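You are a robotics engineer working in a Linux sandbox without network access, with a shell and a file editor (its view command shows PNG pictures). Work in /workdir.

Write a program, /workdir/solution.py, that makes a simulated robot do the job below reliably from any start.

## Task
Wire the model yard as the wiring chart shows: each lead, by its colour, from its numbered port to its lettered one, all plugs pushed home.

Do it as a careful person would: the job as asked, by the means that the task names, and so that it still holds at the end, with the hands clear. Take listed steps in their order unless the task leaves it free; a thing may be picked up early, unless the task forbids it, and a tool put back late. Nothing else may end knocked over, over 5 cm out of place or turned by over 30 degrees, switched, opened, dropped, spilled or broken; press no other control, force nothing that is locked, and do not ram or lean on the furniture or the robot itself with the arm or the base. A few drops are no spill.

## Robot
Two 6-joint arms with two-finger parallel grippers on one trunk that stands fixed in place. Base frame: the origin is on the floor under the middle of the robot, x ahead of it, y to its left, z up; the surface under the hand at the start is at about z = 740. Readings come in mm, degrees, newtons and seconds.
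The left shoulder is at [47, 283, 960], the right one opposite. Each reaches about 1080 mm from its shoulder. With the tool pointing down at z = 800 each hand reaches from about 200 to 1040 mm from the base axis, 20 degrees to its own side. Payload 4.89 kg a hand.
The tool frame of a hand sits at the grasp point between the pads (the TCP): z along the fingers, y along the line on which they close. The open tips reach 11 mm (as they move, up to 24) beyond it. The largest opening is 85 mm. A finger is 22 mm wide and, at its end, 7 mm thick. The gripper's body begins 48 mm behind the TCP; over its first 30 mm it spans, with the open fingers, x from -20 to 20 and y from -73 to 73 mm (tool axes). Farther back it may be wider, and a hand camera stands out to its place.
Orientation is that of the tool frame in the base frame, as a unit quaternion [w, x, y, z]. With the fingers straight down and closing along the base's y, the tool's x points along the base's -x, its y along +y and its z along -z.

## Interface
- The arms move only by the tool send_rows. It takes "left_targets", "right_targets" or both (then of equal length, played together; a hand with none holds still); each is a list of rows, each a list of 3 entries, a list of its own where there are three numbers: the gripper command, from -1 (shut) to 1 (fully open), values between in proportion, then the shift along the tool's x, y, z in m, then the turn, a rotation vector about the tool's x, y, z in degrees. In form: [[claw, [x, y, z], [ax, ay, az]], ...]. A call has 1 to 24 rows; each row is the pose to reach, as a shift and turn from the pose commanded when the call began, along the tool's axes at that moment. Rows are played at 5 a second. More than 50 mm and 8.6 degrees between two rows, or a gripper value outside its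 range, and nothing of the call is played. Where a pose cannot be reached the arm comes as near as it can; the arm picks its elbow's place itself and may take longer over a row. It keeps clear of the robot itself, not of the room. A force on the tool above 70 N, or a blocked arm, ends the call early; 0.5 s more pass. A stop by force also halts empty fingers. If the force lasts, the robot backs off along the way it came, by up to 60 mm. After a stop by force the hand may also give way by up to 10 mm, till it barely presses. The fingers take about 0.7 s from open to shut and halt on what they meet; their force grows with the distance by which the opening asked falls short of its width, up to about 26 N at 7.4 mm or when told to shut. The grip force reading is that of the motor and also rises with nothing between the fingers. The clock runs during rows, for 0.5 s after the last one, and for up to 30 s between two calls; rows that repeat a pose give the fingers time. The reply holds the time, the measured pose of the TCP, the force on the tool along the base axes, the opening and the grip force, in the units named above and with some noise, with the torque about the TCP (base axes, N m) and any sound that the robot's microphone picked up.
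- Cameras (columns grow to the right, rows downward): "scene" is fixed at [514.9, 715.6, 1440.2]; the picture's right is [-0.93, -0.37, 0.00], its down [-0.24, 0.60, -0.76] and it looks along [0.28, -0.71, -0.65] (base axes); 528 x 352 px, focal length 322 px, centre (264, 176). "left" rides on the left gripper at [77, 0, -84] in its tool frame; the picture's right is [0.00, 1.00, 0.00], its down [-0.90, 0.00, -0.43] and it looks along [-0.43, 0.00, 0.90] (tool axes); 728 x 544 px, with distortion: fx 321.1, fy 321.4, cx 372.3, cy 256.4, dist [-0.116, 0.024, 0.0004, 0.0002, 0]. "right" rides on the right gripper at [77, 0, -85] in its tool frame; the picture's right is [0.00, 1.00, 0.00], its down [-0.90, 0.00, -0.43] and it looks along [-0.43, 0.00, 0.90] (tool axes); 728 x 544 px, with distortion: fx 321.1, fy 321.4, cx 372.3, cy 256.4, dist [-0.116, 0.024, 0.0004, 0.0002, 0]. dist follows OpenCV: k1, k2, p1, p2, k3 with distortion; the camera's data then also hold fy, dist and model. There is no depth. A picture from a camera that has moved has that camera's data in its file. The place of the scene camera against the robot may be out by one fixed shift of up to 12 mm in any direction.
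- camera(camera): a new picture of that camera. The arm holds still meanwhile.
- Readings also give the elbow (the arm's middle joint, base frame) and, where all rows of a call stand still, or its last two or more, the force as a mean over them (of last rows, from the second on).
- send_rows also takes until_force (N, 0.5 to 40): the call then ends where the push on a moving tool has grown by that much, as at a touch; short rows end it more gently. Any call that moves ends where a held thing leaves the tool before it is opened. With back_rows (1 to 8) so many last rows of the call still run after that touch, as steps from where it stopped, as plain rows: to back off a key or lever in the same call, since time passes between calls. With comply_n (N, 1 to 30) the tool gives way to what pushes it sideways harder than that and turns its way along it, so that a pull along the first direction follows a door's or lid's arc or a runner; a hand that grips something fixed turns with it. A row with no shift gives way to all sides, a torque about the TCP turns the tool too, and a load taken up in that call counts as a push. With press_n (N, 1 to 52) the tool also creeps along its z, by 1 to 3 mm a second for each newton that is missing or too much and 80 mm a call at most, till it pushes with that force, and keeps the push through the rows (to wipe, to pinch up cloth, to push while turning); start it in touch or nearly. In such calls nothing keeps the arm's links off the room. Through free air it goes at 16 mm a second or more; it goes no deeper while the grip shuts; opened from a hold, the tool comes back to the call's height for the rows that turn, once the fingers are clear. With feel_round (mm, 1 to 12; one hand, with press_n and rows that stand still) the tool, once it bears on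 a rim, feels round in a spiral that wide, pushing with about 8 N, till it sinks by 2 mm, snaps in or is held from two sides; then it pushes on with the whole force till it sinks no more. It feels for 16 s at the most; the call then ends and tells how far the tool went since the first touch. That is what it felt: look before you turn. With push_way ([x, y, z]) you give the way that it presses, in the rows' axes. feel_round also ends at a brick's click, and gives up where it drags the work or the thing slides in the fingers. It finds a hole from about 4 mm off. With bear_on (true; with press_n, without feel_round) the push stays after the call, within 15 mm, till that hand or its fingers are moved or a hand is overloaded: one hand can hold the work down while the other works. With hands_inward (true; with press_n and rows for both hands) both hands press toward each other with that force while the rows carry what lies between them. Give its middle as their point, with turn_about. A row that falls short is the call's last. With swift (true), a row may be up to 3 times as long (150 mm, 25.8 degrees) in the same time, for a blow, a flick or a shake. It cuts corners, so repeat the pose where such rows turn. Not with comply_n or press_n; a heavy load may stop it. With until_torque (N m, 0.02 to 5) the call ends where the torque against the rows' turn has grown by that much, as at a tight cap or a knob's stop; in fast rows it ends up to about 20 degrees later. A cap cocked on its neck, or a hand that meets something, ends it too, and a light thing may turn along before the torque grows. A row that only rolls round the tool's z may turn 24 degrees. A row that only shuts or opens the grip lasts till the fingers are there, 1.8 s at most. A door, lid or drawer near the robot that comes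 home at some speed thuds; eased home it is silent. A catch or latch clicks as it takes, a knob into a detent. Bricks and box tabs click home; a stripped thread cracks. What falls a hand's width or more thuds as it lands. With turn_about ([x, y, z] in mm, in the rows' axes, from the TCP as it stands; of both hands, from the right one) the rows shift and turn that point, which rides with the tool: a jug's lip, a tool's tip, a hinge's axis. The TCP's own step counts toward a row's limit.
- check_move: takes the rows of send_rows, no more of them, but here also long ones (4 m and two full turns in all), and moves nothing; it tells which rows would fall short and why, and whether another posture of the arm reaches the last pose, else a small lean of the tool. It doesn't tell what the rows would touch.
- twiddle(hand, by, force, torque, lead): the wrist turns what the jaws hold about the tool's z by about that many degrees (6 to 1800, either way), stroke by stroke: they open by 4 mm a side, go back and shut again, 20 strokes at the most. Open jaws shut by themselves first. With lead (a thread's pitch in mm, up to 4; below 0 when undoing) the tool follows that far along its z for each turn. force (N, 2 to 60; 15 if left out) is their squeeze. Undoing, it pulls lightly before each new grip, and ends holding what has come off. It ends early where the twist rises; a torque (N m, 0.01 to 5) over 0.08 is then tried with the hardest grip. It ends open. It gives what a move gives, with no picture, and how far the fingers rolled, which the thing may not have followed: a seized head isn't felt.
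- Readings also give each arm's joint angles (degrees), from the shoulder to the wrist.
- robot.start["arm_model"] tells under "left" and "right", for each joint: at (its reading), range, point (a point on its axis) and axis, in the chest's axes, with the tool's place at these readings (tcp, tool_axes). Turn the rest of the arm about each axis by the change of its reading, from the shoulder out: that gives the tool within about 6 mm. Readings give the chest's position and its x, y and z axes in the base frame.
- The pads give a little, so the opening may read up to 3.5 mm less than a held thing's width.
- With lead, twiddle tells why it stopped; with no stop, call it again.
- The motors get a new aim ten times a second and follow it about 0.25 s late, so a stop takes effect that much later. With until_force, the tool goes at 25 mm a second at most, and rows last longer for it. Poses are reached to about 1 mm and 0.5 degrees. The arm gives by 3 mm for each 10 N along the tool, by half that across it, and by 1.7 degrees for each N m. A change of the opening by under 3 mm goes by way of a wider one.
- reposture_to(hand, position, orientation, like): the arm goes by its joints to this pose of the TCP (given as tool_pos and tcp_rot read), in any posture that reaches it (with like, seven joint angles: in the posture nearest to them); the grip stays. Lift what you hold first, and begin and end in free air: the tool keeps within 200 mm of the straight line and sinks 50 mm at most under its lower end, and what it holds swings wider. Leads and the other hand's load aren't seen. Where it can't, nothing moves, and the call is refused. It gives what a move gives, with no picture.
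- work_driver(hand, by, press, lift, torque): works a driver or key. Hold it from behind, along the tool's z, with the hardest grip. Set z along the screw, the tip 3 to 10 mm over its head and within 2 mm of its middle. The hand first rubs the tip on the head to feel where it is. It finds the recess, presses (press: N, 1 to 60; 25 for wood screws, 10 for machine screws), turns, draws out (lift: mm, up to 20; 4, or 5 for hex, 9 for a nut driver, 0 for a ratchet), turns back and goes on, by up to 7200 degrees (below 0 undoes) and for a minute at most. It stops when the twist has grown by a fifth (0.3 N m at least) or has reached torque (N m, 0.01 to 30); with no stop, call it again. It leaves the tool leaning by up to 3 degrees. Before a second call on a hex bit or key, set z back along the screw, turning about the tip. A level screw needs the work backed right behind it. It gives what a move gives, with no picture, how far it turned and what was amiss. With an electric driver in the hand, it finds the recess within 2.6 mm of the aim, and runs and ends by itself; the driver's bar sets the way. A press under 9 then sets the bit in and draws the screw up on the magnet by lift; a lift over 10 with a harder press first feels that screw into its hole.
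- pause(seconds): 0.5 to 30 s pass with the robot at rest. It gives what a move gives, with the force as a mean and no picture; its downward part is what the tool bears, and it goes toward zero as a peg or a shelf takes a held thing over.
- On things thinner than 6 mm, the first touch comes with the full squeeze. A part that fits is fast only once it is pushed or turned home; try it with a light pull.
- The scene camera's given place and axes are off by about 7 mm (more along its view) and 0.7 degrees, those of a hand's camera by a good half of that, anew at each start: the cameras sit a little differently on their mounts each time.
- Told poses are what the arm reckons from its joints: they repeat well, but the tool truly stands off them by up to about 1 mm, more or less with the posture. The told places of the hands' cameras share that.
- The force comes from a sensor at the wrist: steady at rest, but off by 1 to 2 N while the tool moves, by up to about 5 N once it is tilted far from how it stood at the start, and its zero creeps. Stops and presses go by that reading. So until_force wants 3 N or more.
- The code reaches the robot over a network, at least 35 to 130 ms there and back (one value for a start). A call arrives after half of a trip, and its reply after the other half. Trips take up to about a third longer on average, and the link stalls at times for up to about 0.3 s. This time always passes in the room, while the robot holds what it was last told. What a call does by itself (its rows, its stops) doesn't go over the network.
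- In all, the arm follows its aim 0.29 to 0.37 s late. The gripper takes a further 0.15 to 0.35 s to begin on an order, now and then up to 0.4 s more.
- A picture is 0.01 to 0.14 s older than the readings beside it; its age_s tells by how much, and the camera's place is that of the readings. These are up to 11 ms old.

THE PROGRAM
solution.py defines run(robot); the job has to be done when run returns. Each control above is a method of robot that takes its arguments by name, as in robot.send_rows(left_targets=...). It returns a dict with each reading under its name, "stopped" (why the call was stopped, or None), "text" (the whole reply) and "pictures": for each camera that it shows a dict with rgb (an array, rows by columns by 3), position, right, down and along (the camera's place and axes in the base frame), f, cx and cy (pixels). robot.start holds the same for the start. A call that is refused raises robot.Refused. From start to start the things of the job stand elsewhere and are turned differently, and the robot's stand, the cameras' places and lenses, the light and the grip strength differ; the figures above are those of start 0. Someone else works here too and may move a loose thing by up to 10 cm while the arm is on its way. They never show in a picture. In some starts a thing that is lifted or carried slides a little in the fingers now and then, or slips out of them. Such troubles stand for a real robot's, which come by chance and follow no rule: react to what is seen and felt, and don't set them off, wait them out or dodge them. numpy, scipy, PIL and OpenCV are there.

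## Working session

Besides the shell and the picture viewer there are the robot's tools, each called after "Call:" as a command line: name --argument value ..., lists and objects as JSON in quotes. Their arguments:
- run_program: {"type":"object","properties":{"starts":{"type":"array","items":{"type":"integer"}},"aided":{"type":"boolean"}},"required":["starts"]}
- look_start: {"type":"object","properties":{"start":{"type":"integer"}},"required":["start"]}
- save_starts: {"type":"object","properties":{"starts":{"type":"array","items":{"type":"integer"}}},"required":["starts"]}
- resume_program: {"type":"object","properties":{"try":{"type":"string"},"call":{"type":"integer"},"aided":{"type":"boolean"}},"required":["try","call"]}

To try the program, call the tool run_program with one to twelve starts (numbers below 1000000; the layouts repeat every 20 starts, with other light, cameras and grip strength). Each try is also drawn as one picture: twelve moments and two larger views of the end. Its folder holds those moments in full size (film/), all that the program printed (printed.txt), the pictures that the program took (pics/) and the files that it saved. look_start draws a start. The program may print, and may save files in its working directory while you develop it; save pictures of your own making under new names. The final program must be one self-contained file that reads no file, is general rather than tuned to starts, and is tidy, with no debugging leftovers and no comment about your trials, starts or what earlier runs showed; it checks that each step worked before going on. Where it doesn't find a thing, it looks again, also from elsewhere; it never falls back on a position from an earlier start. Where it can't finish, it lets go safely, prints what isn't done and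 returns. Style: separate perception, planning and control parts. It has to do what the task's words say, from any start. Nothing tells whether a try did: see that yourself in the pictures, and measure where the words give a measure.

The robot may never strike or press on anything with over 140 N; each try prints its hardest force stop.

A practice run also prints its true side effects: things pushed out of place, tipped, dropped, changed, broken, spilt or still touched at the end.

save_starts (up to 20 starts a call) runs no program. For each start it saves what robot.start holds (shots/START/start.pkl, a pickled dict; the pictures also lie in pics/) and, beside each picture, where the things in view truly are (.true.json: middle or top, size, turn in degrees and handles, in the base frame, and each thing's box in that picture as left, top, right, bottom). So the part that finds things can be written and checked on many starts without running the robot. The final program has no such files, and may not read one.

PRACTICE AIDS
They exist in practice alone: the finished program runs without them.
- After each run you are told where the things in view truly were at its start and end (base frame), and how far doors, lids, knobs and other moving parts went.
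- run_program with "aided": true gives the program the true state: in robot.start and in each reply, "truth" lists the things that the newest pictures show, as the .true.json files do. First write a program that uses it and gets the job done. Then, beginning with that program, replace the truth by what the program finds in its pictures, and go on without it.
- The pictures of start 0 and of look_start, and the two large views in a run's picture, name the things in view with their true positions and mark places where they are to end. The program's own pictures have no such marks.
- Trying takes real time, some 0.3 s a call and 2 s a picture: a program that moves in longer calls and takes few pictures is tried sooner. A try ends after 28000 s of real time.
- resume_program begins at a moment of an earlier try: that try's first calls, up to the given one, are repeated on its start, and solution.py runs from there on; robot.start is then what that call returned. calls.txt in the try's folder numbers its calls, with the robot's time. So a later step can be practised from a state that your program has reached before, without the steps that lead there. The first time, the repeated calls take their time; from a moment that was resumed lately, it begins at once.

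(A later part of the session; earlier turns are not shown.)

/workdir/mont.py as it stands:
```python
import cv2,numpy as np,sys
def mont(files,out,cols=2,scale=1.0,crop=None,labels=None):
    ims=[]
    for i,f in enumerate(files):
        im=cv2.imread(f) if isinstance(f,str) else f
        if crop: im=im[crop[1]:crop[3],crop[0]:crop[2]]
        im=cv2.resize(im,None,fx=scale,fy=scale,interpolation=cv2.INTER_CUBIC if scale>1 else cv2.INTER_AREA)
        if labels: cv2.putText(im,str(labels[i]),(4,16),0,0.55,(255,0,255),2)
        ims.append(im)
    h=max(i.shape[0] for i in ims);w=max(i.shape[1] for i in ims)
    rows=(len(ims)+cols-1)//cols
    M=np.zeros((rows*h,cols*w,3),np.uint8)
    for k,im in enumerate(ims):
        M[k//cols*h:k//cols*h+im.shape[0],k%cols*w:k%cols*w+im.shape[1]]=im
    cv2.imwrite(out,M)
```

View /workdir/v/a.png

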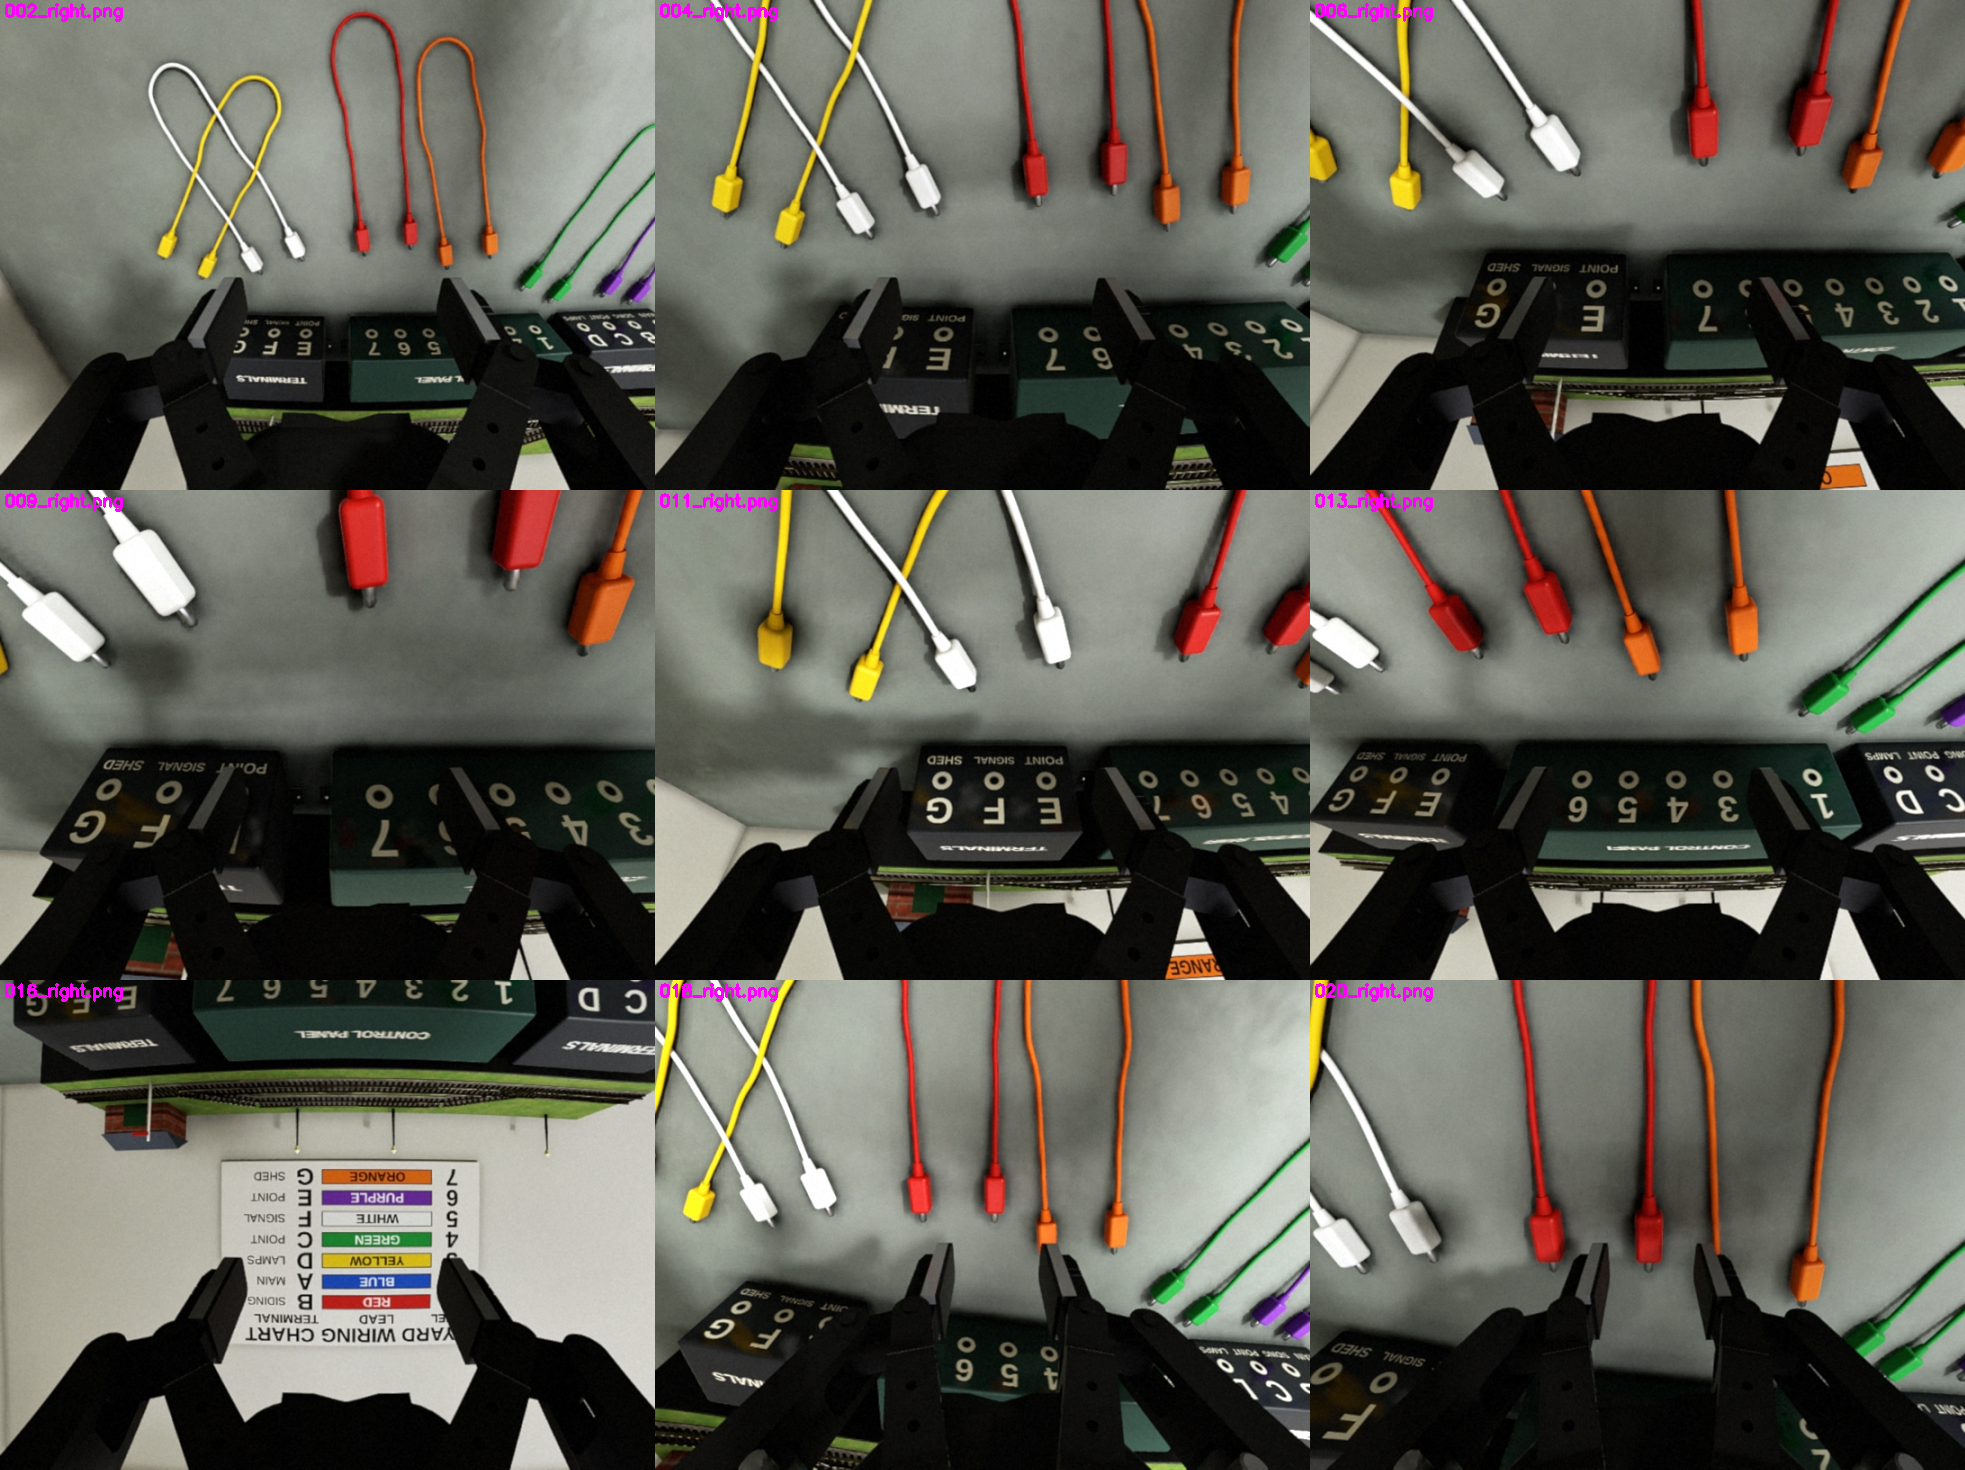

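View /workdir/v/b.png

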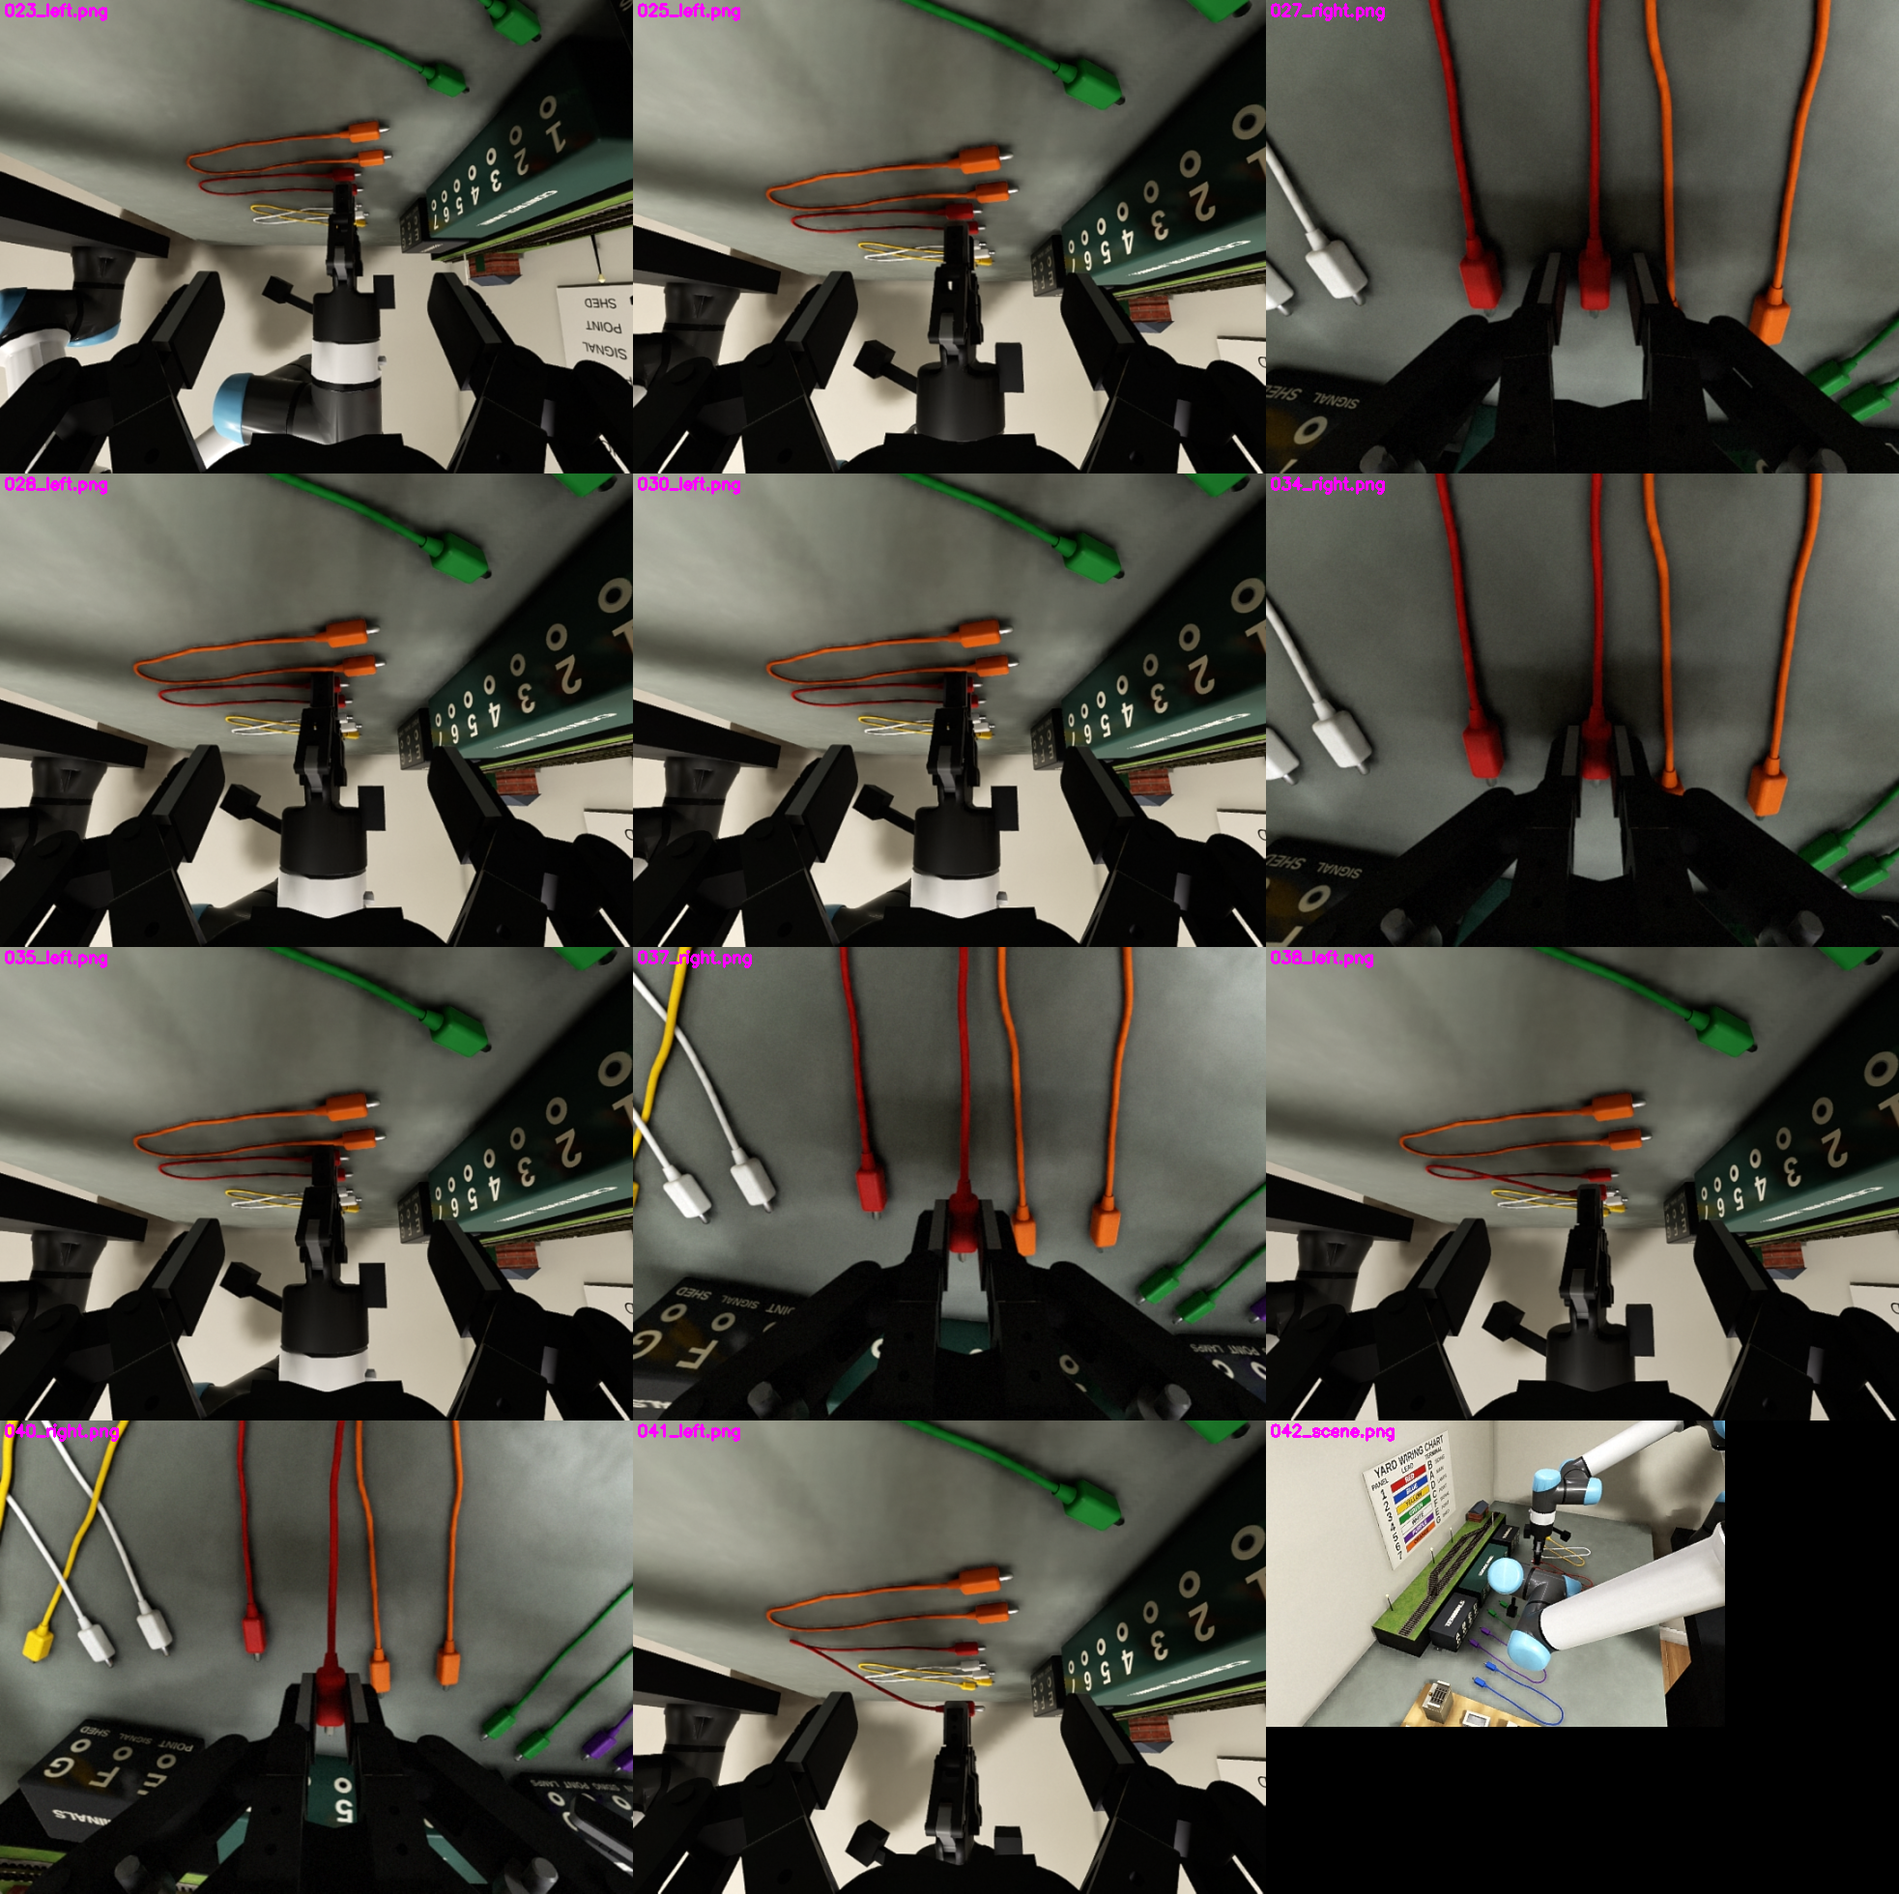

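```bash
cd /workdir; python3 -c "
from mont import *
P='runs/002_start0/pics/'
def c(f,x,y,w,h,s):
    im=cv2.imread(P+f)[y:y+h,x:x+w]; return cv2.resize(im,None,fx=s,fy=s,interpolation=cv2.INTER_CUBIC)
mont([c('009_right.png',330,0,320,160,3),c('009_right.png',330,270,320,160,3),c('041_left.png',300,150,160,80,6),c('041_left.png',300,290,160,80,6),c('040_right.png',300,270,240,120,4),c('027_right.png',300,260,240,120,4)],'v/a.png',2)
im=cv2.imread(P+'025_left.png')[::-1,::-1]
im=(255*(im/255.)**0.5).astype('uint8')
mont([im[40:400,180:540]],'v/b.png',1,3)
import pickle
L=pickle.load(open('runs/002_start0/log.pkl','rb'))
print(L[0][2]['taken'], L[0][2]['pictures']['right'].keys()); print(L[-3][2]['truth'])
"; cat runs/002_start0/calls.txt | head -20
```

```text
 dict_keys(['position', 'right', 'down', 'along', 'f', 'cx', 'cy', 'fy', 'dist', 'model', 'age_s', 'rgb'])
[{'name': 'red lead', 'centre': [546.0, -109.0, 764.0], 'corners': [[464.0, -97.0, 747.0], [470.0, -135.0, 742.0], [650.0, -126.0, 747.0], [641.0, -72.0, 825.0]], 'top_z': 825.0}, {'name': 'red plug', 'centre': [662.0, -69.0, 825.0], 'size': [14.0, 14.0, 46.0], 'yaw': -82.0, 'tilt': 90, 'foot_top_z': [817.0, 832.0]}, {'name': 'red plug', 'centre': [671.0, -123.0, 747.0], 'size': [14.0, 14.0, 46.0], 'yaw': -81.0, 'tilt': 90, 'foot_top_z': [740.0, 754.0]}, {'name': 'blue lead', 'centre': [563.0, 377.0, 743.0], 'corners': [[478.0, 374.0, 742.0], [660.0, 331.0, 747.0], [670.0, 384.0, 747.0], [485.0, 411.0, 742.0]], 'top_z': 747.0}, {'name': 'blue plug', 'centre': [691.0, 380.0, 747.0], 'size': [14.0, 14.0, 46.0], 'yaw': -101.0, 'tilt': 90, 'foot_top_z': [740.0, 754.0]}, {'name': 'blue plug', 'centre': [681.0, 327.0, 747.0], 'size': [14.0, 14.0, 46.0], 'yaw': -101.0, 'tilt': 90, 'foot_top_z': [740.0, 754.0]}, {'name':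 'yellow lead', 'centre': [587.0, -269.0, 744.0], 'corners': [[504.0, -239.0, 742.0], [663.0, -345.0, 747.0], [691.0, -300.0, 747.0], [520.0, -209.0, 743.0]], 'top_z': 747.0}, {'name': 'yellow plug', 'centre': [709.0, -310.0, 747.0], 'size': [14.0, 14.0, 46.0], 'yaw': -121.0, 'tilt': 90, 'foot_top_z': [740.0, 754.0]}, {'name': 'yellow plug', 'centre': [681.0, -356.0, 747.0], 'size': [14.0, 14.0, 46.0], 'yaw': -121.0, 'tilt': 90, 'foot_top_z': [740.0, 754.0]}, {'name': 'green lead', 'centre': [622.0, 173.0, 743.0], 'corners': [[537.0, 189.0, 742.0], [706.0, 106.0, 747.0], [728.0, 155.0, 747.0], [552.0, 227.0, 742.0]], 'top_z': 747.0}, {'name': 'green plug', 'centre': [747.0, 147.0, 747.0], 'size': [14.0, 14.0, 46.0], 'yaw': -114.0, 'tilt': 90, 'foot_top_z': [740.0, 754.0]}, {'name': 'green plug', 'centre': [725.0, 97.0, 747.0], 'size': [14.0, 14.0, 46.0], 'yaw': -114.0, 'tilt': 90, 'foot_top_z': [740.0, 754.0]}, {'name': 'white lead', 'centre': [576.0, -280.0, 744.0], 'corners': [[490.0, -302.0, 744.0], [508.0, -336.0, 742.0], [680.0, -261.0, 748.0], [659.0, -208.0, 747.0]], 'top_z': 748.0}, {'name': 'white plug', 'centre': [679.0, -200.0, 747.0], 'size': [14.0, 14.0, 46.0], 'yaw': -69.0, 'tilt': 90, 'foot_top_z': [740.0, 754.0]}, {'name': 'white plug', 'centre': [699.0, -253.0, 747.0], 'size': [14.0, 14.0, 46.0], 'yaw': -67.0, 'tilt': 89, 'foot_top_z': [740.0, 755.0]}, {'name': 'purple lead', 'centre': [626.0, 282.0, 743.0], 'corners': [[538.0, 290.0, 742.0], [719.0, 228.0, 747.0], [734.0, 280.0, 747.0], [545.0, 323.0, 742.0]], 'top_z': 747.0}]
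1 1.3 s send_rows
2 1.4 s camera
3 3.0 s send_rows
4 3.0 s camera
5 4.6 s send_rows
6 4.7 s camera
7 5.8 s send_rows
8 5.9 s camera
9 7.2 s send_rows
10 7.3 s camera
11 9.4 s send_rows
12 9.5 s camera
13 11.4 s send_rows
14 11.5 s camera
15 14.2 s send_rows
16 14.3 s camera
17 15.4 s send_rows
18 15.5 s camera
19 18.8 s send_rows
20 18.9 s camera
```

View /workdir/v/a.png

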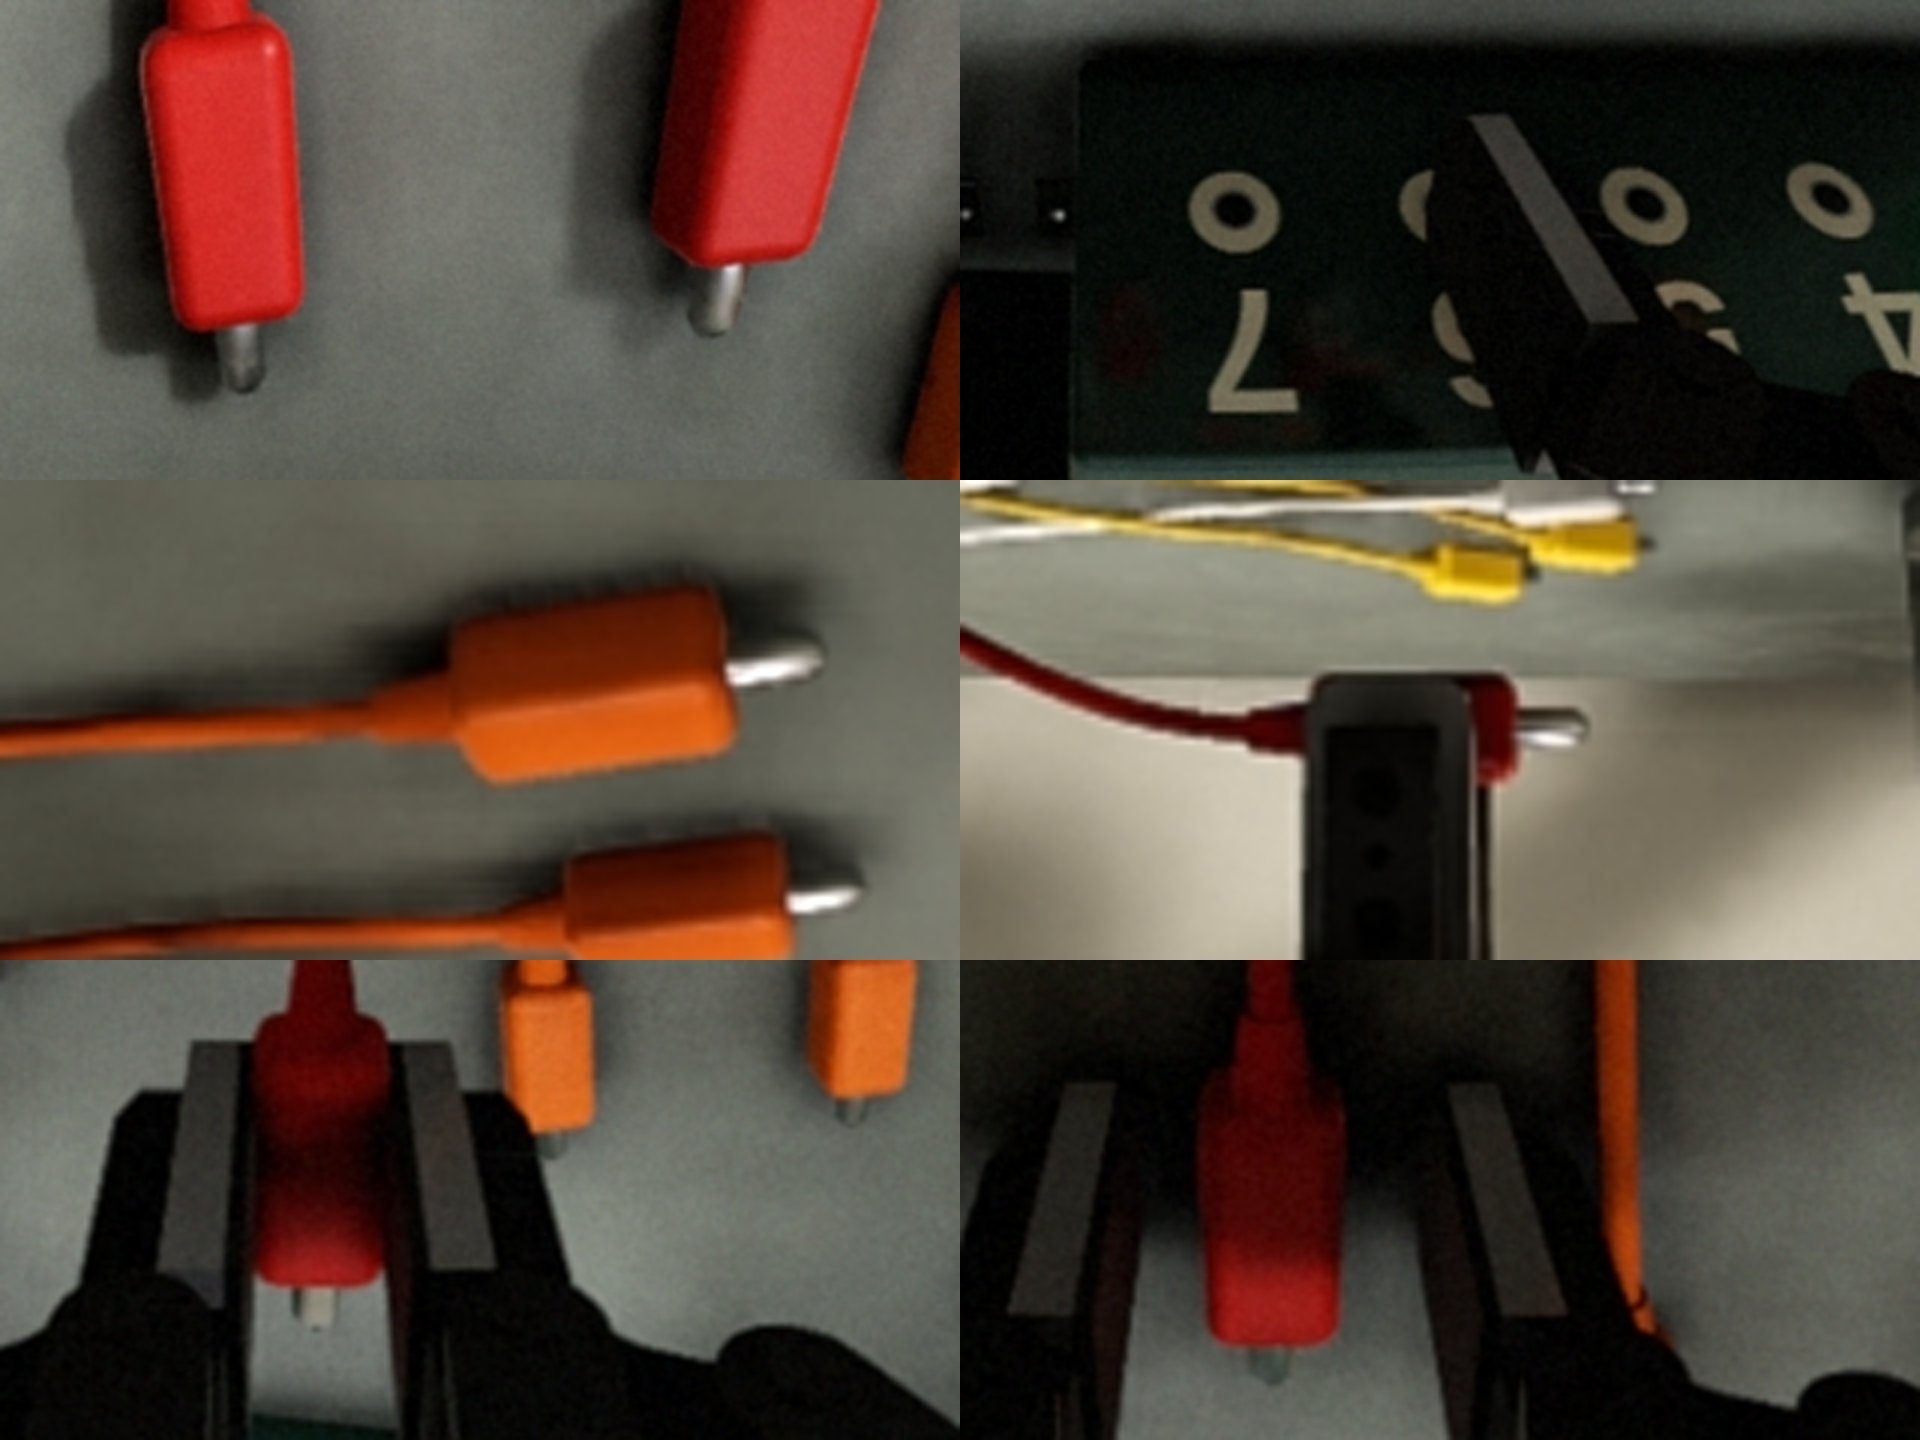

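View /workdir/v/b.png

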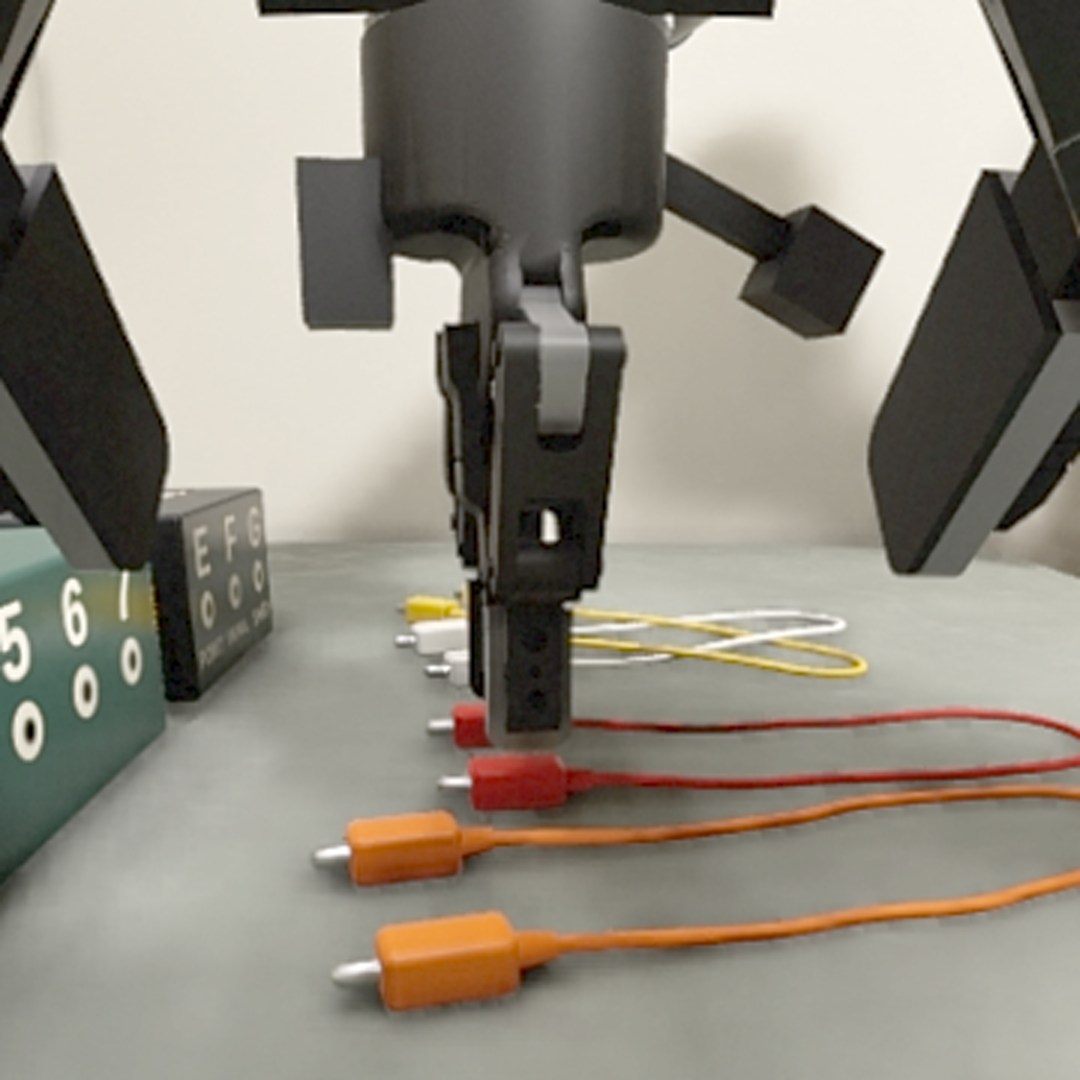

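```bash
cd /workdir; cat > cam.py <<'E'
import numpy as np, cv2, json
class Cam:
    def __init__(s,p):
        s.rgb=p['rgb']; s.c=np.array(p['position'],float)
        R=np.array([p['right'],p['down'],p['along']],float).T
        u,_,v=np.linalg.svd(R); s.R=u@v
        s.K=np.array([[p['f'],0,p['cx']],[0,p.get('fy',p['f']),p['cy']],[0,0,1]]); s.d=np.array(p.get('dist',[0]*5),float)
    def proj(s,X):
        q=(np.asarray(X,float)-s.c)@s.R
        x,y=q[...,0]/q[...,2],q[...,1]/q[...,2]; r=x*x+y*y; k1,k2,p1,p2,k3=s.d
        g=1+r*(k1+r*(k2+r*k3))
        return np.stack([s.K[0,0]*(x*g+2*p1*x*y+p2*(r+2*x*x))+s.K[0,2],s.K[1,1]*(y*g+p1*(r+2*y*y)+2*p2*x*y)+s.K[1,2]],-1)
    def ray(s,uv):
        n=cv2.undistortPointsIter(np.asarray(uv,float).reshape(-1,1,2),s.K,s.d,None,None,(3,30,1e-9)).reshape(-1,2)
        return np.c_[n,np.ones(len(n))]@s.R.T
    def onz(s,uv,z):
        d=s.ray(uv); return s.c+d*((z-s.c[2])/d[:,2])[:,None]
def load(f):
    p=json.load(open(f.replace('.png','.json'))); p['rgb']=cv2.imread(f)[...,::-1].copy(); return p
def rings(rgb):
    g=cv2.GaussianBlur(rgb.mean(2).astype('f4'),(0,0),0.5)
    g=cv2.resize(g,None,fx=3,fy=3,interpolation=cv2.INTER_CUBIC)
    hi=cv2.dilate(g,np.ones((45,45))); lo=cv2.erode(g,np.ones((45,45)))
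    m=((g>(hi+lo)/2)&(hi-lo>25)).astype('u1')
    cs,h=cv2.findContours(m,cv2.RETR_CCOMP,cv2.CHAIN_APPROX_NONE); out=[]
    for i,c in enumerate(cs):
        if h[0][i][3]>=0 or h[0][i][2]<0 or len(c)<20: continue
        e=cv2.fitEllipse(c); A=np.pi*e[1][0]*e[1][1]/4
        if abs(cv2.contourArea(c)/A-1)>.03 or cv2.contourArea(c)/cv2.contourArea(cv2.convexHull(c))<.95: continue
        k=cs[h[0][i][2]]
        if np.linalg.norm(k.mean(0)[0]-e[0])>.12*e[1][1] or cv2.contourArea(k)>.35*A: continue
        out.append(((e[0][0]+.5)/3-.5,(e[0][1]+.5)/3-.5,e[1][0]/3,e[1][1]/3))
    return np.array(out).reshape(-1,4)
E
python3 -c "
from cam import *
import glob
np.set_printoptions(precision=1,suppress=True,linewidth=150)
obs=[]
for f in sorted(glob.glob('runs/002_start0/pics/*right.png')):
    C=Cam(load(f)); r=rings(C.rgb)
    if not len(r): continue
    P=C.onz(r[:,:2],772)
    for p,q in zip(P,r):
        if p[0]>750: obs.append((p,C.c,C.ray(q[:2])[0],q,C))
obs.sort(key=lambda o:o[0][1])
gs=[]
for o in obs:
    if gs and abs(o[0][1]-gs[-1][-1][0][1])<12: gs[-1].append(o)
    else: gs.append([o])
prev=None
for g in gs:
    A=0;b=0
    for _,c,d,_,_ in g:
        d=d/np.linalg.norm(d);M=np.eye(3)-np.outer(d,d);A=A+M;b=b+M@c
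    if len(g)>1:
        X=np.linalg.solve(A,b); print(len(g),X,np.array([np.linalg.norm(o[4].proj(X)-o[3][:2]) for o in g]),np.array([o[3][3]*((X-o[4].c)@o[4].R[:,2])/321 for o in g]), None if prev is None else np.linalg.norm(X-prev).round(1)); prev=X
    else: print(g[0][0])
"

```

```text
10 [ 793.2 -269.5  764.7] [19.6  5.8  1.6  4.8  4.9  0.9  0.6  2.5  0.6  3.6] [ 7.  15.4 14.8 15.7 16.  16.6 16.8 21.1 18.6 15.9] None
[ 761.1 -244.9  772. ]
11 [ 790.7 -226.6  767.7] [3.3 0.3 0.3 2.9 1.5 1.2 1.4 1.5 2.8 1.6 1.4] [14.9 14.8 15.  15.5 15.7 15.8 17.7 16.8 15.3 20.4 20.9] 43.0
8 [ 791.1 -186.   766.2] [ 5.2  0.6  2.5  0.8  4.9  1.6  3.9 19.4] [15.2 14.7 14.9 14.8 15.1 15.7 15.7  7.2] 40.6
6 [ 789.4 -105.7  770.5] [2.  0.7 0.7 0.3 0.9 0.7] [15.2 14.9 14.7 14.6 14.8 14.5] 80.5
5 [791.  -68.9 769.2] [2.4 0.6 0.3 1.9 1.2] [15.5 14.8 14.4 14.4 15.1] 36.8
8 [791.  -33.2 769.5] [2.1 2.2 1.5 0.7 2.  1.9 0.5 1.1] [15.6 15.5 15.5 15.  14.6 15.  14.6 14.8] 35.7
6 [791.6   2.5 769.8] [1.3 1.3 0.9 0.8 2.4 0.7] [15.7 15.6 15.4 15.8 14.9 14.9] 35.7
6 [791.7  38.4 769.9] [0.9 1.1 2.3 0.8 0.8 0.4] [16.  16.  16.3 15.6 16.1 15.1] 35.9
2 [788.8  70.9 772.2] [0.1 0.1] [16.6 15.5] 32.7
5 [790.9 110.2 770.6] [0.8 1.1 0.6 0.5 0.6] [17.9 16.2 15.6 15.8 16. ] 39.3
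5 [790.2 181.7 770.9] [1.1 0.8 1.5 0.3 0.5] [17.  16.9 15.8 16.7 16.3] 71.5
5 [778.7 198.2 785.4] [14.3  6.1 10.4  4.1  5.3] [21.6 16.5 14.8 16.  15.7] 24.8
4 [792.7 265.4 769.1] [0.7 0.4 0.2 0.3] [19.3 19.8 17.6 16.8] 70.6
[790.8 302.2 772. ]
```

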